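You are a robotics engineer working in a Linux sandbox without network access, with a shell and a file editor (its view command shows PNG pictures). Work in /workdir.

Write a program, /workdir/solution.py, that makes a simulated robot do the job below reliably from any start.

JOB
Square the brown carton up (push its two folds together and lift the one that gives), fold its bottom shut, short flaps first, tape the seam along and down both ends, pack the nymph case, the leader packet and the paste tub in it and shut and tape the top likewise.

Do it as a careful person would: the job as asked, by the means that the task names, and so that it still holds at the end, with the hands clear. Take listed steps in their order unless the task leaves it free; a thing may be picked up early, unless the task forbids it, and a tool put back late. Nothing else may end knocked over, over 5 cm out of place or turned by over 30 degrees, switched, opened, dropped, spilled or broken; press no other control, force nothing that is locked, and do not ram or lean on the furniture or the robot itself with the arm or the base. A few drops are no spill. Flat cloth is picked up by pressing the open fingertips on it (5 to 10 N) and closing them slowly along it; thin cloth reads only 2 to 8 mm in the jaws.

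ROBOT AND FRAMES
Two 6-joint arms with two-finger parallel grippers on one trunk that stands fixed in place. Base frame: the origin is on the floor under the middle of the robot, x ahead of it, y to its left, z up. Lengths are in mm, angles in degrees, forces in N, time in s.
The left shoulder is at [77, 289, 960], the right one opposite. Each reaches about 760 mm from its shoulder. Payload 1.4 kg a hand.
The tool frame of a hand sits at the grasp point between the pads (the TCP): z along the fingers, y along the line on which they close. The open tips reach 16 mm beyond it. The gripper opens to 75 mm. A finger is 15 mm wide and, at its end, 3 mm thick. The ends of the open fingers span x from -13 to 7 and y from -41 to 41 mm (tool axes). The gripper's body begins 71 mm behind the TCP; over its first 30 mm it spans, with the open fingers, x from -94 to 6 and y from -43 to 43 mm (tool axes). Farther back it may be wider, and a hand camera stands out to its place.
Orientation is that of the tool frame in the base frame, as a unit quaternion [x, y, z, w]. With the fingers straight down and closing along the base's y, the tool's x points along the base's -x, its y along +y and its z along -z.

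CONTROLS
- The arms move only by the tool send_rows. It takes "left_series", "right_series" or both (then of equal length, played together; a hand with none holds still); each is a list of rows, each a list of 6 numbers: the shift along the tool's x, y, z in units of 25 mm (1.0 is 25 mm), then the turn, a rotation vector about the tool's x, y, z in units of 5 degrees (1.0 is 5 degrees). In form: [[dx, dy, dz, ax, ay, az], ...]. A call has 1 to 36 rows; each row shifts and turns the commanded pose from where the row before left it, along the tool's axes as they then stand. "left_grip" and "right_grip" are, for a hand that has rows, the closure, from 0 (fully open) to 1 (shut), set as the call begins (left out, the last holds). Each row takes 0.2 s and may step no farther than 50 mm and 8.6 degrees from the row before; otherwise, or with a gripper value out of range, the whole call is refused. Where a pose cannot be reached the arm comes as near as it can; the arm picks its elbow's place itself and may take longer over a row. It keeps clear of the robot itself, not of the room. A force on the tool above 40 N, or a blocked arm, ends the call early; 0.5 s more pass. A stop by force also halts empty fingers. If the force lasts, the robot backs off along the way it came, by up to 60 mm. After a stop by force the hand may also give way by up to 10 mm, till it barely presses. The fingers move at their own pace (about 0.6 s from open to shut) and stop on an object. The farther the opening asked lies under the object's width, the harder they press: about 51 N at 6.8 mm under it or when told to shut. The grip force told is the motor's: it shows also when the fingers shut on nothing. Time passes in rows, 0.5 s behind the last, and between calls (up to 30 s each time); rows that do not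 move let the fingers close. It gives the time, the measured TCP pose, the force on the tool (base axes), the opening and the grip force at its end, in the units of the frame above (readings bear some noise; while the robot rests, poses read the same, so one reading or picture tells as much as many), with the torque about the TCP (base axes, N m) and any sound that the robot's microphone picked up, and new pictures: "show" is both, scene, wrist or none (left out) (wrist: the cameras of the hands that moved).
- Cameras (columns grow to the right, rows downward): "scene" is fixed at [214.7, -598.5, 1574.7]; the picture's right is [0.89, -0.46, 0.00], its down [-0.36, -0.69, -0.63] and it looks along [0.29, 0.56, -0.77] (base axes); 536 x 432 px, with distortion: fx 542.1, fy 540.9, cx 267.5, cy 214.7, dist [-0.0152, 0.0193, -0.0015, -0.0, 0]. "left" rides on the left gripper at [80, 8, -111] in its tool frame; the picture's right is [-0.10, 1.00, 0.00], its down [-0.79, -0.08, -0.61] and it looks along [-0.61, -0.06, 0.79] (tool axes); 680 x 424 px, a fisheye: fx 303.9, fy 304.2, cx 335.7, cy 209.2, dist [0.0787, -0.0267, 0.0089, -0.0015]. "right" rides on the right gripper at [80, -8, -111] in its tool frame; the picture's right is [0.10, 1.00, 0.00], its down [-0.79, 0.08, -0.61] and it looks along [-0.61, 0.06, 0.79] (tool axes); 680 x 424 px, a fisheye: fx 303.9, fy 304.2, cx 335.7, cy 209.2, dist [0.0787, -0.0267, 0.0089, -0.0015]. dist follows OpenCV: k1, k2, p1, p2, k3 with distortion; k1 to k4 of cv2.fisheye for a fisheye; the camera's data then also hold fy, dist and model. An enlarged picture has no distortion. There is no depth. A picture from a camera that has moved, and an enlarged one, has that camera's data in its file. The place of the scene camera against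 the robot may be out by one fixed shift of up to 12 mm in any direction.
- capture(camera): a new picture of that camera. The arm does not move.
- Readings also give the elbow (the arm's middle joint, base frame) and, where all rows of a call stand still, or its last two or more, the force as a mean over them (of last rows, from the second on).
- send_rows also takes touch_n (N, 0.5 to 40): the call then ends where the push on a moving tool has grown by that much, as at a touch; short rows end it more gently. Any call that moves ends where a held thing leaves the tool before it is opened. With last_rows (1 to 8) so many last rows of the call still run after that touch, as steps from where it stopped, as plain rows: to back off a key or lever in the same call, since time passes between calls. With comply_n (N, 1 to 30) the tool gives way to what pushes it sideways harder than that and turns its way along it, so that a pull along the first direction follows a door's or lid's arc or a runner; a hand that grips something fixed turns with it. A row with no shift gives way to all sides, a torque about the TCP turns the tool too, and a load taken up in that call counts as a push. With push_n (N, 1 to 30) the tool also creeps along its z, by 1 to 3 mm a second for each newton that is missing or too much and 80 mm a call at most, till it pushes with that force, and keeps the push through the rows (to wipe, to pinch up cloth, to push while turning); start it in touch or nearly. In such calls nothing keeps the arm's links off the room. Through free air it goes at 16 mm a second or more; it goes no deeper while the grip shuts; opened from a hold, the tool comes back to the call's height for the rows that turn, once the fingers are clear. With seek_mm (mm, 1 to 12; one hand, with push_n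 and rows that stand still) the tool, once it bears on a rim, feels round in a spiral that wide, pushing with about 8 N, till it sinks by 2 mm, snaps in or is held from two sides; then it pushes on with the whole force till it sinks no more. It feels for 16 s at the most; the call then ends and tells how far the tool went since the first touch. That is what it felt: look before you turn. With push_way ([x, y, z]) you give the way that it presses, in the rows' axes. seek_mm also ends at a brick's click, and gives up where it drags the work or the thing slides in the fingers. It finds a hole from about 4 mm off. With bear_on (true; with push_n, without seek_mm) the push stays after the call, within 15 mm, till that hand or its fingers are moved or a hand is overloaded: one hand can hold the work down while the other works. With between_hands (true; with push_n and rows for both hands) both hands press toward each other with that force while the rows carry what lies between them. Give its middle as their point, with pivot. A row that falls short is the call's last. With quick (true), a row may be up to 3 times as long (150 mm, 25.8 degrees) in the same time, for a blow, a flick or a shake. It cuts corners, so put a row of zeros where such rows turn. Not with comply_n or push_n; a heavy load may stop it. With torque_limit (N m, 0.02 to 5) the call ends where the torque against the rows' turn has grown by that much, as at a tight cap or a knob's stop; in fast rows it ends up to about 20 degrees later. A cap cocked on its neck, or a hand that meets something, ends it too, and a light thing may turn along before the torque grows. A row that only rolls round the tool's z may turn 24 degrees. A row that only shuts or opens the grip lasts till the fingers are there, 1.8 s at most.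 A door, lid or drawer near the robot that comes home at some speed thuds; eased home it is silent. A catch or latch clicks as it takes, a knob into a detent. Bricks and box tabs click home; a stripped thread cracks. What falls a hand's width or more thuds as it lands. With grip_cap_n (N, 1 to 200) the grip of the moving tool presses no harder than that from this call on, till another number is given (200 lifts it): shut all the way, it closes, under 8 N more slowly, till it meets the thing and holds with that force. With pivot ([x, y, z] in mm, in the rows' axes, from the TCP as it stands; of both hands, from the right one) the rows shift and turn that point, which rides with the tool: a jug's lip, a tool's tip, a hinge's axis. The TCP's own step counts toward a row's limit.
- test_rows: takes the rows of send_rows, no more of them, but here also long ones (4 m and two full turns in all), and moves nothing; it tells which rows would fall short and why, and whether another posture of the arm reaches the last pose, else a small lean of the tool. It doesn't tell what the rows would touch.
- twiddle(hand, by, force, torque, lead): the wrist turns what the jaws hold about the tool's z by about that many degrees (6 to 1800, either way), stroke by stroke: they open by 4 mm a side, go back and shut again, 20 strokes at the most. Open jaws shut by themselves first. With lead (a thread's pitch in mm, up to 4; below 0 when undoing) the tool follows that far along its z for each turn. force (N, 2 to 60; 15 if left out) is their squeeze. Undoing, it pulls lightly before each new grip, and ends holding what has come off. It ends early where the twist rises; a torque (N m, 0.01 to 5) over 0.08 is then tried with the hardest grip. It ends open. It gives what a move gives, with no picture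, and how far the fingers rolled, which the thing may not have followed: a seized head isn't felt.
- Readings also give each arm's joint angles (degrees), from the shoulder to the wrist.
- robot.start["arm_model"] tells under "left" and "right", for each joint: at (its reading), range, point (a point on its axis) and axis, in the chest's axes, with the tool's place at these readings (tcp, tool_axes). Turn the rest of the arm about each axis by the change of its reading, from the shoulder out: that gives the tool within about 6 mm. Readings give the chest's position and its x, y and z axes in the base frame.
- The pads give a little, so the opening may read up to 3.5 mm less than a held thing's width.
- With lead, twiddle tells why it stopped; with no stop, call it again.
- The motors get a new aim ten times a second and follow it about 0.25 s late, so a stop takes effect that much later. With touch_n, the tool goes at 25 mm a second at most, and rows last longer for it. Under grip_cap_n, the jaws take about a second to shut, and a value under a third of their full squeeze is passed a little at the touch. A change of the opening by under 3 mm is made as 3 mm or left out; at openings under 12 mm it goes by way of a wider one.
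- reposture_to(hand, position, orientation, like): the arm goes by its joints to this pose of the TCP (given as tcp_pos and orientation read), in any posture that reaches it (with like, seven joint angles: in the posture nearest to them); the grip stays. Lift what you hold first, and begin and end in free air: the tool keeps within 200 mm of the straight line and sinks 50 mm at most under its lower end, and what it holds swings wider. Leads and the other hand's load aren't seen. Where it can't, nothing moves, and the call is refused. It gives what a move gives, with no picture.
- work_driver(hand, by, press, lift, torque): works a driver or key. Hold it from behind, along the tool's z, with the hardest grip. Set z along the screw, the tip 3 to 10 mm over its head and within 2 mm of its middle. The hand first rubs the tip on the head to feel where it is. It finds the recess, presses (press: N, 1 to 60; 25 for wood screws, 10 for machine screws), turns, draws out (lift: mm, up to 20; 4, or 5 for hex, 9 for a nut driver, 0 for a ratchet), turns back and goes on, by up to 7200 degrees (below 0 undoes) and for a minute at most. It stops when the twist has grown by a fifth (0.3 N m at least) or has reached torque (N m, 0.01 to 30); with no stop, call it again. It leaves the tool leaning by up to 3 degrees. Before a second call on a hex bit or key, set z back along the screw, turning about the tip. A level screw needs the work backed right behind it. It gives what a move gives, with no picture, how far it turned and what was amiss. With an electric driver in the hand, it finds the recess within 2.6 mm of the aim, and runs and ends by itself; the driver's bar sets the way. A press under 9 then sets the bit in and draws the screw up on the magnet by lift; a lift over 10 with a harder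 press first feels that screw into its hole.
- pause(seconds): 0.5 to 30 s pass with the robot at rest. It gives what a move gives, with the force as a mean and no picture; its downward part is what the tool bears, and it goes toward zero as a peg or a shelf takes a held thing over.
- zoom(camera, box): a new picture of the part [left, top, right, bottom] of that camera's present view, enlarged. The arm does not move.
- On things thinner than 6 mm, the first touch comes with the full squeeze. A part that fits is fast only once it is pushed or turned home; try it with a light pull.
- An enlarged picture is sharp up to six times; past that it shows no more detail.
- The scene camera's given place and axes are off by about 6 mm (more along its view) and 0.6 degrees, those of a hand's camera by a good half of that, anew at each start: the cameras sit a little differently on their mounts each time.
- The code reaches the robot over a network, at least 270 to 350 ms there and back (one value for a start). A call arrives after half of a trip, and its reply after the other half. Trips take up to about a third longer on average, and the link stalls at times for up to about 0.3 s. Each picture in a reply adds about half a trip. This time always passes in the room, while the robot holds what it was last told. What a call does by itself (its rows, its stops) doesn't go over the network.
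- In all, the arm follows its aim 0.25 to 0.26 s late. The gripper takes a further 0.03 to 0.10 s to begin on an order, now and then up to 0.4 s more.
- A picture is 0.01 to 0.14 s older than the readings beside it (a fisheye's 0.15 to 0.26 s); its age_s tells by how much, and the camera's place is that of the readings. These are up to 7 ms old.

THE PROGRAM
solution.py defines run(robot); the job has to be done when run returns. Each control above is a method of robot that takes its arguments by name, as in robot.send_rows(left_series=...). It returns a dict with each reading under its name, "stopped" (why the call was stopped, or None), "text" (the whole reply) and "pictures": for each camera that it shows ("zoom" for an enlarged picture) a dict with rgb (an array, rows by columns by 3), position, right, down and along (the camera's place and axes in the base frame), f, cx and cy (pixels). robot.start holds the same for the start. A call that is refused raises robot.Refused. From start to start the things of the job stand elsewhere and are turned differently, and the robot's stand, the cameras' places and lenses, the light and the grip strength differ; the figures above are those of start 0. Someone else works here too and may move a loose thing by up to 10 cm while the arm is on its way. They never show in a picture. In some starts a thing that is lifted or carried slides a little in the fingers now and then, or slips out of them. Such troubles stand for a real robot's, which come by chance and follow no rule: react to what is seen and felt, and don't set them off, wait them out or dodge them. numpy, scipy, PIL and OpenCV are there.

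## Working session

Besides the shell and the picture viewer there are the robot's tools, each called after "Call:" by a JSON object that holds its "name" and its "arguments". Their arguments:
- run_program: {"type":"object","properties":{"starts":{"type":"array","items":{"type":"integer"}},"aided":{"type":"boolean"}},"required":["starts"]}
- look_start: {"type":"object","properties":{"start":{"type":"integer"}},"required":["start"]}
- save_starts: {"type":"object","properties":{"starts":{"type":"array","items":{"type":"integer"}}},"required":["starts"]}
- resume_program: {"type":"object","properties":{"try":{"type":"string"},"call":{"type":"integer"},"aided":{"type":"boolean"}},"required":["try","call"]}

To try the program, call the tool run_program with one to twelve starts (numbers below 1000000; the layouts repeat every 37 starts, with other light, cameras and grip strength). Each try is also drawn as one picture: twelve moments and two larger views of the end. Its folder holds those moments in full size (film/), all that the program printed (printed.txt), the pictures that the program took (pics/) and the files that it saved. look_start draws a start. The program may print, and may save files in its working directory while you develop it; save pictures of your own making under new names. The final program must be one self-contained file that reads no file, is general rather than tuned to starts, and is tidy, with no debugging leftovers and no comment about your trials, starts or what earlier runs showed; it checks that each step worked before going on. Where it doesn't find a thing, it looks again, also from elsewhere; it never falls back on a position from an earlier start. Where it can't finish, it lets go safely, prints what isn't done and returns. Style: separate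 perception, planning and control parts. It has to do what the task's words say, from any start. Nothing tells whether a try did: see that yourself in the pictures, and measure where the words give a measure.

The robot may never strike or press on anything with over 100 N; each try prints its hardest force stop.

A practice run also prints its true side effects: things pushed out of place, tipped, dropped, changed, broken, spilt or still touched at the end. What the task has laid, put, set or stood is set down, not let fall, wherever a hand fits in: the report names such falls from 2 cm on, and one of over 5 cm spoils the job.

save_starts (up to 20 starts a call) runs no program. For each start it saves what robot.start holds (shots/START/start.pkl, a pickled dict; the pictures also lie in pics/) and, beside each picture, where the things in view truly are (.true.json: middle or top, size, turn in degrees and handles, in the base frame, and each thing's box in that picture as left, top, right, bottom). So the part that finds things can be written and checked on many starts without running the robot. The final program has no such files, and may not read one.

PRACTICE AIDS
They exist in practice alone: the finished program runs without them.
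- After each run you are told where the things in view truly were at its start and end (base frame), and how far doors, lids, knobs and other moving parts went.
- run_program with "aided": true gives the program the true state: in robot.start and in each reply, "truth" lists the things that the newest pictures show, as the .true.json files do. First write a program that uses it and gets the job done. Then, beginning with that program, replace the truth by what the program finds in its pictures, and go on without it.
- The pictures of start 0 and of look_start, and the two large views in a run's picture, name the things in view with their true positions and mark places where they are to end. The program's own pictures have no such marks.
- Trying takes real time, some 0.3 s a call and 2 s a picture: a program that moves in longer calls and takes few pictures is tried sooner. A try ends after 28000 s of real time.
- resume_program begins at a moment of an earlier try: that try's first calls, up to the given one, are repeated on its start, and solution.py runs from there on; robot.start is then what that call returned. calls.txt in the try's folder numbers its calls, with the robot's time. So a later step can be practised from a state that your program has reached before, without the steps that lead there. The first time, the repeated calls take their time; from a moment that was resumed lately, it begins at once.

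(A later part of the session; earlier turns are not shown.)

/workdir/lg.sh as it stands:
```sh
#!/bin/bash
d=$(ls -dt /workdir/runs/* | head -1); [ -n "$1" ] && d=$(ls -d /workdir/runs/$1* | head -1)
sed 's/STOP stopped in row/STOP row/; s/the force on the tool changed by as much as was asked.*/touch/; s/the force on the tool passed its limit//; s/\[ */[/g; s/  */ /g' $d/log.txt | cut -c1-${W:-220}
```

```bash
cd /workdir && cat dev/eyes.py dev/things.py
```

```text
# ---------------------------------------------------------------- perception: finding the things

CELL = 5.0
GRID = np.stack(np.meshgrid(np.arange(150, 900, CELL), np.arange(-720, 800, CELL), indexing='ij'), -1)


def from_above(view, layers, height):
    """Layers of a picture laid onto a level plane, and how sharply the camera sees each cell of it."""
    camera, points = view.corrected(), np.dstack([GRID, np.full(GRID.shape[:2], height)])
    pixels = view.project(points, camera)
    steep = (camera[2, 3] - height) / np.linalg.norm(points - pos(camera), axis=2)
    return [sampled(layer, pixels)[..., 0] for layer in layers], view.sees(pixels) * (steep > 0.33) * steep ** 3


def stencils(name, yaw):
    """For each tint of a thing, a filter that answers to its top view."""
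    faces, tint = LOOKS[name]
    corners = apply(pose(R=rot(Z, yaw)), faces - MIDDLE[name])[..., 1::-1] / CELL
    half = int(np.abs(corners).max()) + 8
    drawn = np.full((2 * half + 1,) * 2, PLAIN, np.uint8)
    for k in np.argsort(faces[..., 2].mean(1)):
        cv2.fillConvexPoly(drawn, np.rint(corners[k] + half).astype(np.int32), int(tint[k]))
    masks = {k: np.float32(drawn == k) for k in sorted(set(tint) - {PLAIN, DARK})}
    filters = {k: mask - 0.8 * blurred(mask, 4) for k, mask in masks.items()}
    return {k: f / np.abs(f).sum() / len(filters) for k, f in filters.items()}


def candidates(views, name, count):
    """The places and turns at which a thing's colours fit best in any one view."""
    best, turn = np.full(GRID.shape[:2], -1.0), np.zeros(GRID.shape[:2])
    filters = {yaw: stencils(name, yaw) for yaw in range(0, 15 if name == TUB else 360, 15)}
    for view in views:
        maps, sharp = from_above(view, view.tints[list(filters[0])], LEVEL[name] + LOOKS[name][0][..., 2].max() - 2)
        maps = [np.float32((m - 0.3) * (sharp > 0)) for m in maps]
        for yaw, group in filters.items():
            answer = sum(cv2.filter2D(m, -1, f, borderType=cv2.BORDER_CONSTANT) for m, f in zip(maps, group.values()))
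            turn, best = np.where(answer > best, yaw, turn), np.maximum(answer, best)
    found = []
    for _ in range(count):
        cell = np.unravel_index(best.argmax(), best.shape)
        found.append((*GRID[cell], turn[cell]))
        best[np.linalg.norm(GRID - GRID[cell], axis=2) < 55] = -1
    return found


def lying(name, params):
    return placed(*params[:2], LEVEL[name], params[2]) @ pose(-MIDDLE[name])


def fit_lying(views, name, guess):
    """The best fit of a lying thing near a guess of its x, y and yaw."""
    faces, tint = LOOKS[name]
    point = vec(*guess[:2], LEVEL[name])
    views = sorted(views, key=lambda v: np.linalg.norm(pos(v.camera) - point))
    views = views[:1] + [v for v in views[1:] if np.linalg.norm(pos(v.camera) - point) < 650]
    spread, turns = ((40, 40, 0.01), [0]) if name == TUB else ((40, 40, 20), (-21, -14, -7, 0, 7, 14, 21))
    fits = [Fit(views, lambda p: (apply(lying(name, p), faces), tint), vec(*guess) + Z * flip, spread)
            for flip in ((0, 180) if name in (FLAT, CASE) else (0,))]
    for fit in fits:
        fit.search(30, 30, turns).refine()
    fits.sort(key=lambda fit: -fit.score)
    fits[0].lead = fits[0].score - fits[-1].score  #DEV
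    return fits[0]


def convincing(fit, name):
    coloured = fit.filled() > {GUN: 0.4, CASE: 0.5, TUB: 0.72}.get(name, 0.62) and (name != TUB or fit.filled(RED) < 0.015)
    return coloured and fit.share > 0.78 and fit.doubt()[:2].max() < 25 and fit.doubt()[2] < 5


def find(views, name, guess=None):
    """The pose of a thing that lies on the table, or None."""
    fits = []
    if guess is not None:
        fits = [fit_lying(views, name, (*apply(guess, MIDDLE[name])[:2], heading(guess[:3, 0])))]
    if not any(convincing(fit, name) for fit in fits):
        fits = [fit_lying(views, name, place) for place in candidates(views, name, 3)]
    FITS[:] = fits  #DEV
    best = max((fit for fit in fits if convincing(fit, name)), key=lambda fit: fit.score * fit.share, default=None)
    if best is None:
        return None
    best.teach()
    return lying(name, best.params)


def shadowed(view, things):
    """The cells of the table that these things, given by name and pose, hide from a view."""
    hidden, eye = np.zeros(GRID.shape[:2], np.uint8), pos(view.corrected())
    for name, T in things.items():
        rays = apply(T, LOOKS[name][0]).reshape(-1, 3) - eye
        cells = ((eye + rays * (TABLE - eye[2]) / rays[:, 2:])[:, :2] - GRID[0, 0]) / CELL
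        cv2.fillConvexPoly(hidden, cv2.convexHull(np.rint(cells[:, ::-1]).astype(np.int32)), 1)
    return cv2.dilate(hidden, np.ones((5, 5))) > 0


class Ground:
    """The table without the loose things: its near edge, the foot of what stands behind, its bare parts and its mat."""

    def __init__(self, views, loose):
        bare, mat, steps, weight = 0.0, 0.0, 0.0, 1e-3
        for view in views:
            warmth = view.colour[..., 0] + 2.5 * view.colour[..., 2] - view.colour[..., 1]
            (wood, green, glare, warmth), sharp = from_above(view, (*view.tints[[WOOD, GREEN, GLARE]], warmth), TABLE)
            hidden = shadowed(view, loose)
            trust = sharp * np.where(hidden, 0.04, 1 - 0.95 * glare)
            bare, weight = bare + trust * np.where(hidden, 1, np.maximum(wood, green)), weight + trust
            mat = mat + trust * ~hidden * green
            whole = cv2.erode(np.float32(sharp * ~hidden), np.ones((5, 1)))
            steps = steps + whole * np.clip(np.roll(warmth, -1, 0) - np.roll(warmth, 1, 0), -0.5, 0.5)
        xs, ys = GRID[:, 0, 0], GRID[0, :, 1]
        steps = steps[:, np.abs(ys) < 400].sum(1) / weight[:, np.abs(ys) < 400].sum(1)
        self.edge = xs[np.argmax(steps * (xs > 195) * (xs < 450))]
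        free = cv2.medianBlur(np.uint8(bare / weight > 0.5), 5) * (GRID[..., 0] > self.edge)
        _, parts, sizes, _ = cv2.connectedComponentsWithStats(cv2.morphologyEx(free, cv2.MORPH_OPEN, np.ones((3, 3))))
        free = np.uint8(parts == 1 + np.argmax(sizes[1:, cv2.CC_STAT_AREA]))
        behind = (free == 0) & (GRID[..., 0] > self.edge + 200) | (GRID[..., 0] == xs[-1])
        self.back = np.percentile(xs[behind.argmax(0)][(ys > -100) & (ys < 350)], 30) - CELL
        _, parts, sizes, _ = cv2.connectedComponentsWithStats(1 - free)
        free[sizes[parts, cv2.CC_STAT_AREA] < 12] = 1
        self.clearance = CELL * (cv2.distanceTransform(free, cv2.DIST_L2, 5) - cv2.distanceTransform(1 - free, cv2.DIST_L2, 5))
        self.mat = np.float32(cv2.medianBlur(np.uint8(mat / weight > 0.5), 7))

    def room(self, points):
        """How far these points all lie from what is not bare table."""
        return float(sampled(self.clearance, (points - GRID[0, 0])[:, ::-1] / CELL).min())

    def on_mat(self, points):
        return sampled(self.mat, (points - GRID[0, 0])[:, ::-1] / CELL).max() > 0.3


def carton_fit(views, guess, spread):
    return Fit(views, lambda params: guess.changed(params).shape(), guess.params(), spread)


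def tape_seen(views, carton):
    """The share of the near end, the seam and the far end that shows tape; NaN for a part that is hidden."""
    wall, shares = HALF_LONG + BOARD, []
    ends = [vec(*[(s * wall, 0, SHUT_FACE - z) for z in range(9, 30, 4)]) for s in (-1, 1)]
    for line, out in ((ends[0], -X), (vec(*[(x, 0, SHUT_FACE) for x in range(-90, 91, 6)]), Z), (ends[1], X)):
        points = apply(carton.pose, line[:, None] + np.outer((-8, 8, -40, 40), Y))
        contrast = np.full(len(line), np.nan)
        for view in views:
            camera = view.corrected()
            pixels = view.project(points, camera)
            hue = sampled(blurred(view.colour[..., 1:], 1.0), pixels)
            differs = np.linalg.norm(hue[:, :2, None] - hue[:, None, 2:], axis=3).min((1, 2))
            facing = unit(pos(camera) - points.mean((0, 1))) @ carton.pose[:3, :3] @ out > 0.2
            contrast = np.fmax(contrast, np.where(view.sees(pixels).all(1) & facing, differs, np.nan))
        shown = contrast[~np.isnan(contrast)]
        CONTRAST.append(np.round(np.percentile(shown, (10, 90)), 2) if len(shown) else None)  #DEV
        shares.append((shown > 0.2).mean() if len(shown) > len(line) / 2 else np.nan)
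    return vec(*shares)


def lies_inside(view, carton, name):
    """Tells whether a view into the open carton shows an item's colours."""
    points = apply(carton.pose, [(x, y, -10) for x in range(-84, 85, 4) for y in range(-60, 61, 4)])
    shown = sampled(view.tints[np.setdiff1d(LOOKS[name][1], PLAIN)].max(0), view.project(points, view.corrected()))
    return 16 * (shown > 0.7).sum() > 0.2 * SIZE[name][0] * SIZE[name][1]


def fit_carton(views, guess):
    """The squared carton near a guess, or None."""
    def taped(fit, least):
        return min(fit.params[6:8]) > least and tape_seen(views, guess.changed(fit.params))[1] > 0.7

    FITS[:] = []  #DEV
    for reach, turn in ((40, 15), (120, 45)):
        fit = carton_fit(views, guess, (reach, reach, turn, 8, 5, 5, 5, 5))
        fit.search(reach, 20, np.arange(-turn, turn + 1, 5)).refine((9, 6, 4))
        for _ in range(0 if taped(fit, 78) else 3):
            moves = [fit.scan(4 + flap, np.arange(-36, 121 if flap < 2 else 91, 6.0), CARD) for flap in (2, 3, 0, 1)]
            fit.refine((6, 4, 3))
            if max(moves) < 15:
                break
        if guess.changed(fit.params).shut() or taped(fit, 62):
            fit.fix(slice(4, 8), (98, 98, 90, 90)).refine((4, 3))
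        FITS.append(fit)  #DEV
        if fit.share > 0.72 and fit.filled() > 0.55:
            fit.teach()
            return guess.changed(fit.params)
    return None


def follow_carton(view, carton):
    """The carton, which has hardly moved, in a view from close by, and the fit that found it; or None twice."""
    fit = carton_fit([view], carton, (7, 7, 2.5, 1, 0.01, 0.01, 0.01, 0.01)).search(10, 10, (-4, 0, 4)).refine((6, 4, 3))
    FITS[:] = [fit]  #DEV
    return (carton.changed(fit.params), fit) if fit.share > 0.6 else (None, None)


def find_roller(fit, U, resting):
    """Where the roller of the gun near U is, in the view of a fit of the carton; its height is known if it is resting."""
    faces, tint = ROLLER_LOOK
    roller = Fit(fit.views, lambda p: (apply(pose(p, U[:3, :3]), faces), tint), pos(U), (18, 15, 2 if resting else 10))
    roller.errors, roller.expected, roller.scatter = fit.errors, fit.errors.ravel(), 0.01 * np.eye(6)
    roller.search(32, 8, [0] if resting else (-12, 0, 12)).refine((12, 9, 6, 4))
    FITS[:] = [roller]  #DEV
    return roller.params if roller.share > 0.62 and roller.score > 100 else None
# ---------------------------------------------------------------- the things of the job

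TABLE = 730.0

# The carton's frame lies in the middle of its walls: x along the seam, z to the end being worked on.
HALF_LONG, HALF_SHORT, BOARD, FLAP = 100.0, 70.0, 3.5, 70.0
SHORT_HINGE, LONG_HINGE = 42.0, 46.0
SHUT_FACE = LONG_HINGE + BOARD
ON_FLAPS, ON_BOTTOM = TABLE + LONG_HINGE + FLAP, TABLE + 48
# The flat carton's frame lies under its middle: the bottom flaps point along -x, the folds lie on y.
FOLD = HALF_LONG + HALF_SHORT
FLAT_SIZE = (2 * (LONG_HINGE + FLAP), 2 * FOLD, 11.0)

# The gun's frame lies in its roller: x from the handle to the roller, z along the roller's axis.
ROLLER, ROLLER_HALF = 12.0, 25.0
ON_WALL, ON_TOP = HALF_LONG + BOARD + ROLLER, SHUT_FACE + ROLLER
GUN_LEVEL = TABLE + 29
GUN_MIDDLE = vec(-141.5, 50.5, 0)
TAPE_ROLL = vec(-107.5, 60, 0)
GUN_WEIGHT = 5.0
ROLL_RADIUS = 54.0
GUN_OUTLINE = np.array([(x + r * cos(a), y + r * sin(a), 0) for a in range(0, 360, 30)
                        for x, y, r in ((0, 0, ROLLER), (-45, 25, 25), (*TAPE_ROLL[:2], ROLL_RADIUS))]
                       + [(u, v, 0) for u in range(-295, -160, 20) for v in (22, 45)])

CASE, PACKET, TUB = 'nymph case', 'leader packet', 'paste tub'
SIZE = {CASE: (96.0, 56.0, 26.0), PACKET: (80.0, 52.0, 28.0), TUB: (45.0, 45.0, 32.0)}


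# What a hand's camera sees of its own gripper, in the tool frame; a finger's y counts from its pad.
FINGER = [(x, y, z) for x, depth, z in ((7, 2, 16), (-13, 2, 16), (7, 23, -56), (7, 23, -75), (-60, 23, -71)) for y in (0, depth)]
PALM = [(x, y, z) for x in (-90, 6) for y in range(-42, 43, 14) for z in (-71, -100)]
```

```bash
cd /workdir && cat dev/fit.py dev/shapes.py
```

```text
# ---------------------------------------------------------------- perception: fitting shapes to pictures

def first_hits(origin, rays, faces):
    """The face that each ray meets first (-1: none), and how far off."""
    corners = faces - origin
    sides = (rays @ np.cross(corners, np.roll(corners, -1, 1)).reshape(-1, 3).T).reshape(len(rays), -1, 4)
    normals = face_normals(faces)
    depth = (normals * corners[:, 0]).sum(1) / (rays @ normals.T + 1e-12)
    depth[~(((sides >= 0).all(2) | (sides <= 0).all(2)) & (depth > 0))] = 1e6
    nearest = depth.min(1)
    return np.where(nearest < 1e6, depth.argmin(1), -1), nearest


def face_normals(faces):
    normals = np.cross(faces[:, 2] - faces[:, 0], faces[:, 3] - faces[:, 1])
    return normals / (np.linalg.norm(normals, axis=1, keepdims=True) + 1e-9)


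def sampled(image, pixels):
    flat = np.asarray(pixels, np.float32).reshape(len(pixels), -1, 2)
    return cv2.remap(image, flat, None, cv2.INTER_LINEAR, borderMode=cv2.BORDER_REPLICATE).reshape(*pixels.shape[:-1], -1)


class Outline:
    """Points on those edges of a shape that a camera can see, with the tints on both sides."""

    def __init__(self, view, camera, shape, spacing):
        faces, tint = shape
        self.view, self.spacing = view, spacing
        corners = view.project(faces, camera)
        lengths = np.linalg.norm(np.roll(corners, -1, 1) - corners, axis=2).clip(0, 600)
        counts = np.ceil(lengths.ravel() / spacing - 0.3).astype(int)
        edge = np.repeat(np.arange(len(counts)), counts)
        self.face, self.side = np.divmod(edge, 4)
        self.share = (np.cumsum(counts)[edge] - np.arange(len(edge)) - 0.5) / counts[edge]
        self.keep(view.sees(view.project(self.points(faces), camera)))
        self.inner = self.outer = self.face
        if len(self):
            self.keep_visible(camera, faces, tint)

    def __len__(self):
        return len(self.face)

    def keep(self, chosen):
        self.face, self.side, self.share = self.face[chosen], self.side[chosen], self.share[chosen]

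    def keep_visible(self, camera, faces, tint):
        pixels, normals = self.image(faces, camera)
        rays = self.view.rays(np.vstack([pixels - 0.8 * normals, pixels + 0.8 * normals]), camera)
        (inner, outer), (near, far) = (a.reshape(2, -1) for a in first_hits(pos(camera), rays, faces))
        depth = np.linalg.norm(self.points(faces) - pos(camera), axis=1)
        ways = face_normals(faces)
        bent = np.abs((ways[inner] * ways[outer]).sum(1)) < cos(35)
        joined = np.abs(far - depth) < 3 + 0.012 * depth
        shows = np.where(joined, (bent | (tint[inner] != tint[outer])) & (inner > outer), far > depth)
        chosen = (inner == self.face) & shows
        self.keep(chosen)
        self.inner, self.outer = tint[inner[chosen]], np.where(outer < 0, PLAIN, tint[outer])[chosen]

    def points(self, faces, further=0.0):
        start, end = faces[self.face, self.side], faces[self.face, (self.side + 1) % 4]
        return start + (self.share + further)[:, None] * (end - start)

    def image(self, faces, camera):
        """The points in the picture, and the normals that lead out of their faces."""
        points = self.points(faces)
        inward = points + 0.02 * (faces[self.face].mean(1) - points)
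        pixels, ahead, within = self.view.project(np.stack([points, self.points(faces, 0.02), inward]), camera)
        normals = (ahead - pixels)[:, ::-1] * (1, -1)
        normals *= np.sign((normals * (pixels - within)).sum(1))[:, None]
        return pixels, normals / (np.linalg.norm(normals, axis=1, keepdims=True) + 1e-12)

    def evidence(self, pixels, normals, reach):
        """How much each place along the normals, up to reach pixels either way, looks like the edge."""
        steps = np.arange(-reach - 3, reach + 4)[:, None, None] * normals[:, None, None]
        places = pixels[:, None, None] + steps + vec(-3, -1, 1, 3)[:, None] * (normals[:, ::-1] * (1, -1))[:, None, None]
        colour = sampled(self.view.colour, places).mean(2)
        step = np.linalg.norm(colour[:, 4:-2] - colour[:, 2:-4], axis=2)
        tint = np.zeros(colour.shape[:2])
        for k in set(self.inner) | set(self.outer):
            sign = (self.inner == k) * 1.0 - (self.outer == k)
            tint += sign[:, None] * sampled(self.view.tints[k], places).mean((2, 3))
        change = (tint[:, :-6] + tint[:, 1:-5] - tint[:, 5:-1] - tint[:, 6:]) / 2
        return step / (step + 0.15) + 0.5 * change

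    def support(self, faces, camera, reach=2):
        """The evidence at each point, less what any place would give."""
        if not len(self):
            return np.zeros(0)
        return self.evidence(*self.image(faces, camera), reach).max(1) - 0.4


def edge_maps(view):
    """Pictures at a third of the size: the edges in each of eight directions, then the tints."""
    if not hasattr(view, 'maps'):
        smooth = blurred(view.colour, 1.2)
        dx, dy = (cv2.Sobel(smooth, -1, *order, scale=0.3) for order in ((1, 0), (0, 1)))
        steps = [np.linalg.norm(dx * cos(a) + dy * sin(a), axis=2) for a in np.arange(8) * 22.5]
        steps = [np.maximum(steps[k] - 0.8 * steps[k - 4], 0) for k in range(8)]
        edges = [blurred(cv2.dilate(s / (s + 0.08), np.ones((5, 5))), 2) for s in steps]
        maps = [(e - 0.8 * blurred(e, 12)) * view.clear for e in edges]
        maps += [0.5 * (blurred(t, 2) - 0.5 * blurred(t, 12)) * view.clear for t in view.tints]
        view.maps = np.pad(np.array(maps, np.float32)[:, ::3, ::3], ((0, 0), (40, 40), (40, 40)))
    return view.maps


def best_shift(outline, faces, camera, slack):
    """The score and the shift in the picture at which an outline fits best; slack is the shift's spread."""
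    pixels, normals = outline.image(faces, camera)
    reach = int(min(slack * 0.75, 16)) + 1
    windows = np.lib.stride_tricks.sliding_window_view(edge_maps(outline.view), (2 * reach + 1,) * 2, (1, 2))

    def total(layer, places):
        column, row = (np.rint(places / 3).astype(int) + 40 - reach).T
        return windows[layer, row.clip(0, windows.shape[1] - 1), column.clip(0, windows.shape[2] - 1)].sum(0)

    scores = total(np.rint(np.arctan2(normals[:, 1], normals[:, 0]) * 8 / np.pi).astype(int) % 8, pixels)
    for tint, sign in ((outline.inner, -1), (outline.outer, 1)):
        m = (outline.inner != outline.outer) & (tint != PLAIN)
        scores += total(8 + tint[m], (pixels + 4 * sign * normals)[m]) - total(8 + tint[m], (pixels - 4 * sign * normals)[m])
    shifts = 3.0 * np.stack(np.meshgrid(*[np.arange(-reach, reach + 1)] * 2), -1)
    scores = scores * outline.spacing - 12 * (shifts ** 2).sum(2) / slack ** 2
    return scores.max(), shifts.reshape(-1, 2)[scores.argmax()]


class Fit:
    """Fits a shape's parameters, the first three being x, y and yaw, to pictures, together with the views' errors."""

    def __init__(self, views, shape, guess, spread):
        self.views, self.shape = views, shape
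        self.guess, self.spread = vec(*guess), vec(*spread)
        self.expected, self.scatter = views[0].calibration.expect(views)
        self.params, self.errors = self.guess.copy(), self.expected.reshape(-1, 6)
        self.covariance = block_diag(np.diag(self.spread ** 2), self.scatter)
        self.score = self.share = -1.0

    def camera(self, k, change=0.0):
        return self.views[k].corrected(self.errors[k] + change)

    def outlines(self, spacing):
        shape = self.shape(self.params)
        return [Outline(view, self.camera(k), shape, spacing) for k, view in enumerate(self.views)]

    def search(self, reach, step, yaws, spacing=9):
        """Tries places and turns round the guess."""
        offsets = np.arange(-(reach // step), reach // step + 1) * step
        moves = [vec(x, y, 0) for x in offsets for y in offsets if np.hypot(x, y) < reach + step / 2]
        cameras, best = [self.camera(k) for k in range(len(self.views))], (-np.inf,)
        ranges = np.linalg.norm([pos(c) - self.shape(self.guess)[0].mean((0, 1)) for c in cameras], axis=1)
        slacks = 6 * np.sqrt(np.diag(self.scatter).reshape(-1, 6)[:, :3].mean(1)) + 110 * step / ranges + 2
        for yaw in yaws:
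            self.params = self.guess + yaw * (np.arange(len(self.guess)) == 2)
            faces, outlines = self.shape(self.params)[0], self.outlines(spacing)
            for move in moves:
                found = [best_shift(o, faces + move, c, slack) if len(o) else (0, np.zeros(2))
                         for o, c, slack in zip(outlines, cameras, slacks)]
                score = sum(f[0] for f in found) - 6 * ((vec(*move[:2], yaw) / self.spread[:3]) ** 2).sum()
                if score > best[0]:
                    best = score, self.params + np.r_[move[:2], np.zeros(len(self.guess) - 2)], found, outlines
        _, self.params, found, outlines = best
        faces = self.shape(self.params)[0]
        aims = []
        for outline, camera, (_, shift) in zip(outlines, cameras, found):
            pixels, normals = outline.image(faces, camera)
            aims.append((pixels + shift, normals, np.full(len(outline), 0.5)))
        self.solve(outlines, aims, 3)
        return self

    def solve(self, outlines, aims, rounds=1):
        """Moves the outlines' points toward their aims: (pixels, normals, weights) for each picture."""
        n = len(self.params)
        prior = block_diag(np.diag(self.spread ** -2), np.linalg.inv(self.scatter))
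        for _ in range(rounds):
            moved = [self.shape(self.params + 0.1 * d)[0] for d in np.vstack([np.zeros(n), np.eye(n)])]
            H, g = prior.copy(), prior @ np.r_[self.guess - self.params, self.expected - self.errors.ravel()]
            for k, (outline, (pixels, normals, weights)) in enumerate(zip(outlines, aims)):
                points = np.array([outline.points(faces) for faces in moved])
                images = np.vstack([outline.view.project(points, self.camera(k)),
                                    [outline.view.project(points[0], self.camera(k, 0.1 * d)) for d in np.eye(6)]])
                misses = ((pixels - images) * normals).sum(2)
                J, used = (misses[0] - misses[1:]) / 0.1, np.r_[:n, n + 6 * k:n + 6 * k + 6]
                H[np.ix_(used, used)] += J * weights @ J.T
                g[used] += J * weights @ misses[0]
            self.covariance = np.linalg.inv(H)
            change = self.covariance @ g
            self.params, self.errors = self.params + change[:n], self.errors + change[n:].reshape(-1, 6)

    def refine(self, reaches=(9, 6, 4, 3), spacing=6):
        """Draws the outlines to the edges that lie near them."""
        for reach in reaches:
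            faces, outlines, aims = self.shape(self.params)[0], self.outlines(spacing), []
            offsets = np.arange(-reach, reach + 1)
            for k, outline in enumerate(outlines):
                pixels, normals = outline.image(faces, self.camera(k))
                if not len(outline):
                    aims.append((pixels, normals, np.zeros(0)))
                    continue
                odds = np.exp(7 * (outline.evidence(pixels, normals, reach) - 0.45) - 1.5 * (offsets / reach) ** 2)
                mean = odds @ offsets / odds.sum(1)
                scatter = odds @ offsets ** 2 / odds.sum(1) - mean ** 2
                weights = odds.sum(1) / (odds.sum(1) + 1.5 * reach) / (3 + scatter) / (1 + (2 * mean / reach) ** 2)
                aims.append((pixels + mean[:, None] * normals, normals, weights * spacing / 12))
            self.solve(outlines, aims, 2)
        support = self.support(spacing)
        self.score, self.share = support.sum() * spacing, (support > 0).sum() / (len(support) + 5)
        return self

    def support(self, spacing, reach=2):
        faces = self.shape(self.params)[0]
        return np.concatenate([o.support(faces, self.camera(k), reach) for k, o in enumerate(self.outlines(spacing))])

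    def covered(self, k, tint):
        """How well a view's pixels within the shape fit a tint; shadow and glare tell nothing."""
        view = self.views[k]
        hit, _ = first_hits(np.zeros(3), view.mesh_rays, apply(inv(self.camera(k)), self.shape(self.params)[0]))
        column, row = view.mesh[hit >= 0].T
        return np.minimum(view.tints[tint, row, column] + 0.5 * view.tints[[DARK, GLARE]][:, row, column].max(0), 0.6) - 0.5

    def scan(self, index, values, tint):
        """Sets one parameter to the value that leaves the fewest edges missing; returns how far it moved."""
        before, scores = self.params[index], []
        for value in values:
            self.params[index] = value
            edges = np.clip(10 * self.support(6, 3) - 0.5, -2, 0.7).sum()
            inside = sum(self.covered(k, tint).sum() for k in range(len(self.views)))
            scores.append(edges + 2 * inside - min(abs(value - self.guess[index]) / 5, 8))
        self.params[index] = self.guess[index] = values[np.argmax(scores)]
        return abs(self.params[index] - before)

    def fix(self, index, values):
        self.params[index] = self.guess[index] = values
        self.spread[index] = 0.01
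        return self

    def doubt(self):
        return np.sqrt(np.diag(self.covariance))[:len(self.params)]

    def teach(self):
        """Passes on to the calibration what this fit has shown."""
        n = len(self.params)
        self.views[0].calibration.learn(self.views, self.errors.ravel(), self.covariance[n:, n:])

    def filled(self, instead=None):
        """How well the faces' tints, or one tint instead, fit the pictures, from 0 to 1."""
        faces, tint = self.shape(self.params)
        fits = [np.zeros(3)]
        for k, view in enumerate(self.views):
            corners = view.project(faces, self.camera(k)).reshape(-1, 2)
            pixels = np.stack(np.meshgrid(*np.linspace(corners.min(0), corners.max(0), 24).T), -1).reshape(-1, 2)
            hit, _ = first_hits(pos(self.camera(k)), view.rays(pixels, self.camera(k)), faces)
            chosen = (hit >= 0) & (tint[hit] != PLAIN) & view.sees(pixels)
            column, row = np.rint(pixels[chosen]).astype(int).T
            fits.append(view.tints[instead or tint[hit[chosen]], row, column])
        return np.concatenate(fits).mean()
# ---------------------------------------------------------------- perception: how the things look
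# A shape is a pair: an array of flat four-cornered faces, and the tint of each.

def patch(xs, ys, z, tint):
    return vec([(xs[i], ys[j], z) for i, j in ((0, 0), (1, 0), (1, 1), (0, 1))]), [tint]


def disc(ring, z, tint):
    n = len(ring)
    return vec(*[[(*ring[i], z) for i in (k, k + 1, n - 2 - k, n - 1 - k)] for k in range(n // 2 - 1)]), [tint] * (n // 2 - 1)


def band(ring, zs, tint):
    sides = zip(ring, np.roll(ring, -1, 0))
    return vec(*[[(*a, zs[0]), (*b, zs[0]), (*b, zs[1]), (*a, zs[1])] for a, b in sides]), [tint] * len(ring)


def circle(centre, radius, n=14):
    return vec(*centre[:2]) + radius * (1 + 3.3 / n ** 2) * vec(*[(cos(a), sin(a)) for a in np.arange(n) * 360 / n])


def rectangle(xs, ys):
    return patch(xs, ys, 0, PLAIN)[0][0, :, :2]


def together(*shapes):
    return np.vstack([faces for faces, _ in shapes]), np.concatenate([tint for _, tint in shapes])


def prism(ring, zs, tint):
    return together(disc(ring, zs[1], tint), band(ring, zs, tint))


def block(size, tint):
    x, y, z = np.outer(size, (-0.5, 0.5))
    return prism(rectangle(x, y), z, tint)


FLAT, GUN = 'flat carton', 'tape gun'
SLOT = HALF_LONG - HALF_SHORT
LOOKS = {
    FLAT: together(patch((-116, 116), (-FOLD, FOLD), 10, CARD),
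                   *[patch((44 * s, 116 * s), (SLOT - 2.2, SLOT + 2.2), 10.3, DARK) for s in (1, -1)]),
    GUN: together(prism(rectangle((-295, -173), (22.5, 44.5)), (-15, 15), RED),
                  prism(circle(TAPE_ROLL, ROLL_RADIUS), (-24, 24), AMBER),
                  disc(circle(TAPE_ROLL, 37), 25, RED),
                  disc(circle((0, 0), ROLLER, 8), ROLLER_HALF, DARK)),
    CASE: together(block((94, 54, 26), ORANGE), patch((-43, 43), (-13, 24), 13.3, WHITE)),
    PACKET: block(SIZE[PACKET], TEAL),
    TUB: together(prism(circle((0, 0), 22.5), (8, 16), YELLOW), band(circle((0, 0), 21.5), (-16, 8), PLAIN))}
TAPE_RUN = vec((-50, -4.3), *[(12.5 * cos(a), 12.5 * sin(a)) for a in range(-99, 46, 24)])
ROLLER_LOOK = together(prism(circle((0, 0), ROLLER), (-26.5, 26.5), DARK), [part[:-1] for part in band(TAPE_RUN, (-24, 24), AMBER)])
LEVEL = {FLAT: TABLE, GUN: GUN_LEVEL, **{name: TABLE + size[2] / 2 for name, size in SIZE.items()}}
MIDDLE = collections.defaultdict(lambda: np.zeros(3), {GUN: GUN_MIDDLE})


class Carton(collections.namedtuple('Carton', 'pose shear shorts longs legs', defaults=(0.0, (0.0, 0.0), (0.0, 0.0), 0.0))):
    """The squared carton. Its flaps' angles are listed +x, -x and +y, -y; legs is that of the other end's."""

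    def offset(self):
        """How far the shear shifts the middle of the -y wall along x."""
        return -HALF_SHORT * sin(self.shear)

    def standing(self):
        return self.pose[2, 2] > 0.5

    def shut(self):
        return min(self.longs) > 78

    def params(self):
        return vec(*self.pose[:2, 3], 0, self.shear, *self.shorts, *self.longs)

    def changed(self, params):
        P = pose((*params[:2], self.pose[2, 3]), rot(Z, params[2]) @ self.pose[:3, :3])
        return Carton(P, params[3], tuple(params[4:6]), tuple(params[6:8]), self.legs)

    def shape(self):
        """The outer faces of the four flaps, the four walls and the other end's flaps."""
        across = vec(sin(self.shear), cos(self.shear), 0)
        sides = [(s * HALF_LONG * X, s * np.cross(across, Z), HALF_SHORT * across, SHORT_HINGE) for s in (1, -1)]
        sides += [(s * HALF_SHORT * across, s * Y, HALF_LONG * X, LONG_HINGE) for s in (1, -1)]
        flaps, walls, legs = [], [], []
        for (middle, out, half, hinge), angle in zip(sides, self.shorts + self.longs):
            roots = []
            for end, a, faces in ((Z, angle, flaps), (-Z, self.legs, legs)):
                root = middle + BOARD * out + end * (hinge + BOARD * sin(a))
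                edge = root + FLAP * (end * cos(a) - out * sin(a)) - BOARD * out * (1 - cos(a))
                faces.append([root - half, root + half, edge + half, edge - half])
                roots.append(root)
            wide = half + BOARD * unit(half)
            walls.append([roots[1] - wide, roots[1] + wide, roots[0] + wide, roots[0] - wide])
        return apply(self.pose, flaps + walls + legs), np.full(12, CARD)
```

```bash
cd /workdir && cat fv.py v1.py pr.sh; W=170 ./lg.sh 094_start5 | grep -n -i "v7[0-9]\|v8[0-9]\|leader" | head -40
```

```text
# fv.py RUN view-id... : redo the fit of these calls and draw it
from data import *
R=Run(sys.argv[1]); ims=[]
S=[r[1] for r in recs(R.dir) if r[0]=='state']
for a in sys.argv[2:]:
  for fn,ids,args,res,step in R.calls:
    if ids[0]==int(a) and fn in('fit_carton','follow','find'):
        s=[s for s in S if s['k']<=max(step,S[0]['k'])]
        if s and (step or S[0]['k']>1): R.cal.mean,R.cal.covariance=s[-1]['cal']
        vs=[R.view(i) for i in ids]
        K=fit_carton(vs,Carton(*args[0])) if fn=='fit_carton' else follow_carton(vs[0],Carton(*args[0]))[0] if fn=='follow' else find(vs,*args)
        f=FITS[0]; print(a,fn,K is not None,I(f.params),[f'{f.score:.0f} {f.share:.2f} {f.filled():.2f}' for f in FITS])
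        ims+=[draw(f,k)[:330,60:620] for k in sorted({0,len(f.views)-1})]; break
sheet(ims,2)
from data import *
R=Run(sys.argv[1]); ims=[R.view(int(a)).rgb[:,:,::-1].copy() for a in sys.argv[2:]]
sheet([np.clip(i*1.15,0,255).astype(np.uint8) for i in ims],2)
#!/bin/bash
# short digest of a run
W=${W:-150} /workdir/lg.sh $1 | grep -E '^==|!|pinch|^tape|^folds|^drag|^aside|^stowed|Error|Stuck' | cut -c1-${W:-150}
8: > find v0 leader 564,-211,744 yaw140 err 0,3 -2 [171 0.88 0.86] [8 0.47 0.13] [155 0.87 0.84]
16: > find v0 leader 565,-212,744 yaw142 err 1,2 0 [690 0.97 0.82]
20: > find v12 leader 566,-212,744 yaw141 err 2,2 -1 [239 0.92 0.74]
21:drag leader packet 566,-212,744 -59,-10,0 22
29: > find v13 leader 522,-220,744 yaw140 err 2,1 -1 [250 0.93 0.81]
31: > find v14 leader 524,-220,744 yaw140 err 4,1 -1 [255 0.93 0.80]
34: > find v15 leader 524,-223,744 yaw141 err 4,-2 0 [391 0.95 0.88]
39:aside leader packet 524,-223,744 yaw141 379,-558,744 yaw141 30
48: > find v16 leader 376,-555,744 yaw141 err 3,-3 0 [177 0.91 0.73]
336: > find v70 nymph 533,-221,743 yaw74 err -1,-4 0 [312 0.84 0.68]
340: > find v71 nymph 536,-219,743 yaw-106 err 2,-2 0 [810 0.97 0.87]
344: > find v72 nymph 536,-218,743 yaw-106 err 2,-1 0 [827 0.97 0.87]
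354: > follow v73 410,39,778 yaw35 sh-3 S-1,1 L-2,0 err 4,2 0 f0,-1,0,-1,0 [770 0.90 0.80]
363: > fit_carton v74 412,37,778 yaw35 sh-3 S0,0 L-1,1 err 5,-1 -0 f0,0,-1,0,1 [961 0.98 0.92]
366: > find v76 leader 367,-554,744 yaw141 err -6,-2 0 [170 0.91 0.64]
370: > find v77 leader None! [307 0.95 0.45] [39 0.46 0.16] [-18 0.22 0.03]
373: > find v78 leader 368,-554,744 yaw141 err -5,-2 0 [171 0.91 0.75]
376: > find v79 leader None! [308 0.94 0.47] [61 0.54 0.44] [56 0.56 0.19]
379: > find v80 leader 368,-554,744 yaw141 err -5,-2 0 [171 0.91 0.74]
383: > find v81 leader None! [109 0.62 0.47] [68 0.59 0.46] [-30 0.17 0.02]
386: > find v82 leader 368,-554,744 yaw141 err -5,-2 0 [175 0.91 0.75]
389: > find v83 leader None! [304 0.95 0.44] [53 0.54 0.16] [304 0.95 0.44]
392: > find v84 leader 368,-553,744 yaw141 err -5,-1 0 [169 0.91 0.73]
396: > find v85 leader None! [103 0.55 0.50] [135 0.65 0.21] [54 0.59 0.18]
399: > find v86 leader 367,-554,744 yaw141 err -6,-2 0 [178 0.91 0.76]
403: > find v87 leader None! [109 0.58 0.46] [87 0.62 0.44] [56 0.55 0.18]
406: > find v88 leader 367,-553,744 yaw141 err -6,-1 0 [178 0.91 0.72]
409: > find v89 leader None! [300 0.95 0.42] [-21 0.27 0.09] [19 0.60 0.00]
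412: > find v90 leader 367,-553,744 yaw141 err -6,-1 0 [171 0.91 0.75]
415: > find v91 leader None! [305 0.95 0.46] [305 0.95 0.46] [68 0.57 0.45]
418: > find v92 leader 367,-552,744 yaw141 err -6,0 0 [176 0.91 0.66]
430:<run_path>.Stuck: the leader packet could not be picked up
```

```bash
cd /workdir && export OMP_NUM_THREADS=1 && python3 v1.py 094_start5 76 77 78 79
```

```text
(no output)
```

View /workdir/view/a.png

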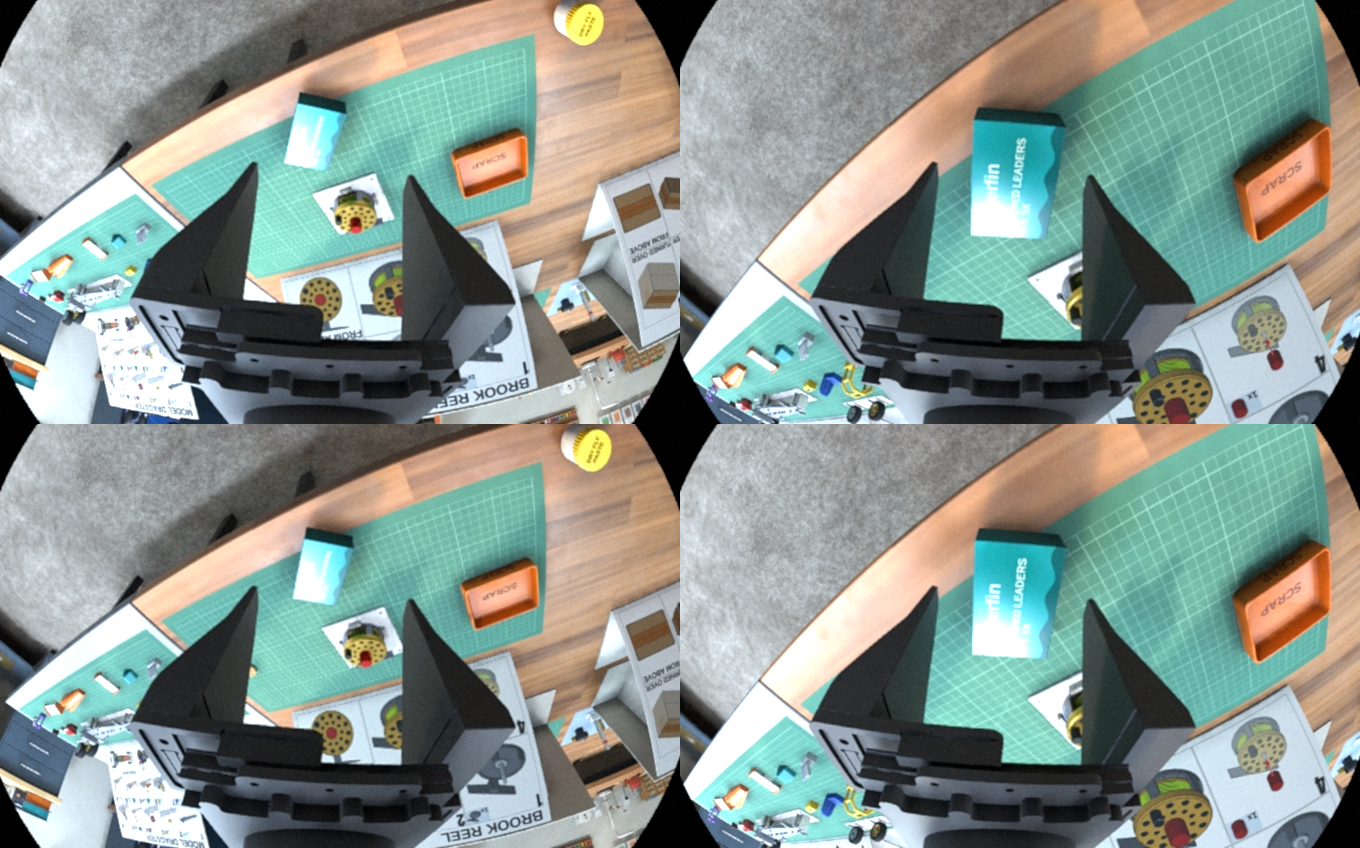

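```bash
cd /workdir && cat dev/cam.py
```

```text
# ---------------------------------------------------------------- perception: the hands' cameras

PLAIN, CARD, RED, AMBER, ORANGE, TEAL, YELLOW, WHITE, DARK, WOOD, GREEN, GLARE = range(12)


def rising(x, low, high):
    return np.clip((x - low) / (high - low), 0, 1)


def blurred(image, sigma):
    return cv2.GaussianBlur(image, (0, 0), sigma)


def tints(rgb, light, u, v):
    """How well each pixel fits each tint; light is its log brightness, u and v the log ratios red/green and green/blue."""
    grey = rising(np.hypot(u, v), 0.3, 0.15)
    rules = {PLAIN: [0 * u],
             CARD: [rising(v - u, -0.02, 0.08), rising(u, -0.08, 0.02), rising(v, 0.08, 0.16)],
             RED: [rising(u - v, 0.17, 0.4)],
             AMBER: [rising(v - u, 0.1, 0.3), rising(u, 0.15, 0.25)],
             ORANGE: [rising(u, 0.36, 0.48), rising(v, 0.2, 0.35)],
             TEAL: [rising(u, -0.1, -0.25), rising(v - u * 0.08, 0.1, 0.04)],
             YELLOW: [rising(v - 2 * u, 0.1, 0.3), rising(u, -0.1, -0.03), rising(rgb[..., 0], 60, 95)],
             WHITE: [grey, rising(light, 4.6, 4.9)],
             DARK: [rising(light, 4.45, 4.1)],
             WOOD: [rising(v - 1.3 * u, 0.04, -0.02), rising(u, 0.1, 0.17), rising(u, 0.5, 0.42)],
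             GREEN: [rising(u, -0.15, -0.3)],
             GLARE: [rising(rgb[..., 0], 200, 235), rising(rgb[..., 1], 225, 245)]}
    fits = np.array([np.min(rules[k], axis=0) for k in sorted(rules)], np.float32)
    for k in (YELLOW, TEAL):
        fits[k] = np.maximum(fits[k], fits[GLARE] * cv2.dilate(fits[k], np.ones((61, 61))))
    return fits


class Calibration:
    """What the pictures have shown of the readings' errors.

    Each arm has six joint offsets, a sag, and a turn and a shift of the camera on its mount. The offsets turn
    the tool but hardly shift it where it points down ahead of the shoulder.
    """

    def __init__(self):
        self.zeroed = {h: jacobian(h, pose((400, 300 * SIDE[h], 800), DOWN)) * vec(0, 0, 0, 1, 1, 1)[:, None] for h in HANDS}
        spread = vec(0.6, 0.7, 0.6, 2.9, 1.7, 1.8, 3.5, 0.4, 0.4, 0.4, 2.5, 2.5, 3.5)
        self.mean, self.untaught = np.tile(-3.0 * (np.arange(13) == 6), 2), np.diag(np.tile(spread, 2) ** 2)
        self.covariance = self.untaught
        self.casts = {h: [] for h in HANDS}

    def cast(self, hand, grey):
        """A camera's colour cast, from this and all earlier readings of what is known to be grey."""
        self.casts[hand].append(grey)
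        return np.mean(self.casts[hand], axis=0)

    def effect(self, hand, T, camera=None):
        """The matrix that gives the turn and the shift of a tool or its camera."""
        mount = np.zeros((6, 6))
        if camera is not None:
            axes = camera[:3, :3]
            mount = np.block([[axes, 0 * axes], [np.radians(np.cross(axes.T, pos(T) - pos(camera)).T), axes]])
        own = np.column_stack([jacobian(hand, T) - self.zeroed[hand], np.eye(6)[5], mount])
        return np.hstack([own * (h == hand) for h in HANDS])

    def corrected(self, hand, T):
        """Where the tool truly is when it is read at T."""
        turn, shift = np.split(self.effect(hand, T) @ self.mean, 2)
        return pose(pos(T) + shift, from_rotvec(turn) @ T[:3, :3])

    def expect(self, views):
        """The mean and the covariance of these views' errors."""
        effect = np.vstack([view.effect for view in views])
        play = np.diag(np.tile(vec(0.45, 0.45, 0.45, 2, 2, 2) ** 2, len(views)))
        return effect @ self.mean, effect @ self.covariance @ effect.T + play

    def learn(self, views, errors, covariance):
        expected, scatter = self.expect(views)
        gain = self.covariance @ np.vstack([view.effect for view in views]).T @ np.linalg.inv(scatter)
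        self.mean = self.mean + gain @ (errors - expected)
        self.covariance = 0.99 * (self.covariance - gain @ (scatter - covariance) @ gain.T) + 0.01 * self.untaught


class View:
    """A picture of a hand's fisheye camera. Its error is a turn about the tool point and a shift."""

    def __init__(self, picture, tcp, hand, width, calibration):
        self.tcp, self.hand, self.calibration = tcp, hand, calibration
        axes = np.column_stack([picture[k] for k in ('right', 'down', 'along')])
        self.camera = pose(picture['position'], Rotation.from_matrix(axes).as_matrix())
        self.focal = vec(picture['f'], picture['fy'])
        self.centre = vec(picture['cx'], picture['cy'])
        self.lens = np.r_[np.asarray(picture['dist'], float)[::-1], 1.0]
        rgb = blurred(np.asarray(picture['rgb'], np.float32), 0.9)
        self.clear, gripper = self.unhidden(rgb.shape[:2], width)
        logs = np.log(rgb + 10)
        hue = logs[..., :2] - logs[..., 1:]
        light, (u, v) = logs.mean(2), np.moveaxis(hue - calibration.cast(hand, np.median(hue[gripper], axis=0)), 2, 0)
        self.colour = np.dstack([light, 2.5 * (v - u), u + v])
        self.tints = tints(rgb, light, blurred(u, 0.8), blurred(v, 0.8))
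        self.mesh = 8 * np.argwhere(self.clear[::8, ::8])[:, ::-1]
        self.mesh_rays = self.rays(self.mesh, np.eye(4))
        self.effect = calibration.effect(hand, tcp, self.camera)
        self.rgb = picture['rgb']  #DEV
        self.id = len(SEEN) - 1  #DEV

    def corrected(self, error=None):
        """The camera's pose with this error, or else with the one that the calibration expects."""
        error = self.effect @ self.calibration.mean if error is None else error
        about = pose(pos(self.tcp))
        return about @ pose(error[3:], from_rotvec(error[:3])) @ inv(about) @ self.camera

    def project(self, points, camera):
        p = apply(inv(camera), points)
        across = np.hypot(p[..., 0], p[..., 1]) + 1e-9
        angle = np.minimum(np.arctan2(across, p[..., 2]), 1.6)
        return p[..., :2] * (angle * np.polyval(self.lens, angle ** 2) / across)[..., None] * self.focal + self.centre

    def rays(self, pixels, camera):
        q = (np.asarray(pixels, float) - self.centre) / self.focal
        radius = np.linalg.norm(q, axis=-1, keepdims=True) + 1e-9
        angles = np.linspace(0, 1.6, 400)
        angle = np.interp(radius, angles * np.polyval(self.lens, angles ** 2), angles)
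        ways = np.concatenate([q / radius * np.sin(angle), np.cos(angle)], axis=-1)
        return ways @ camera[:3, :3].T

    def unhidden(self, size, width):
        """Of the pixels inside the lens's circle, those that lie beside the gripper and those that lie on it."""
        lit = cv2.circle(np.zeros(size, np.uint8), tuple(int(c) for c in self.centre), 335, 1, -1)
        clear = lit.copy()
        finger = [(x, width / 2 + y, z) for x, y, z in FINGER]
        for solid in (finger, finger * vec(1, -1, 1), PALM):
            outline = cv2.convexHull(self.project(apply(self.tcp, solid), self.camera).astype(np.int32))
            cv2.fillConvexPoly(clear, outline, 0)
        return cv2.erode(clear, np.ones((9, 9)), borderValue=0), cv2.erode(lit - clear, np.ones((15, 15))) > 0

    def sees(self, pixels):
        column, row = np.moveaxis(np.rint(pixels).astype(int), -1, 0)
        return self.clear[row.clip(0, self.clear.shape[0] - 1), column.clip(0, self.clear.shape[1] - 1)] > 0
```

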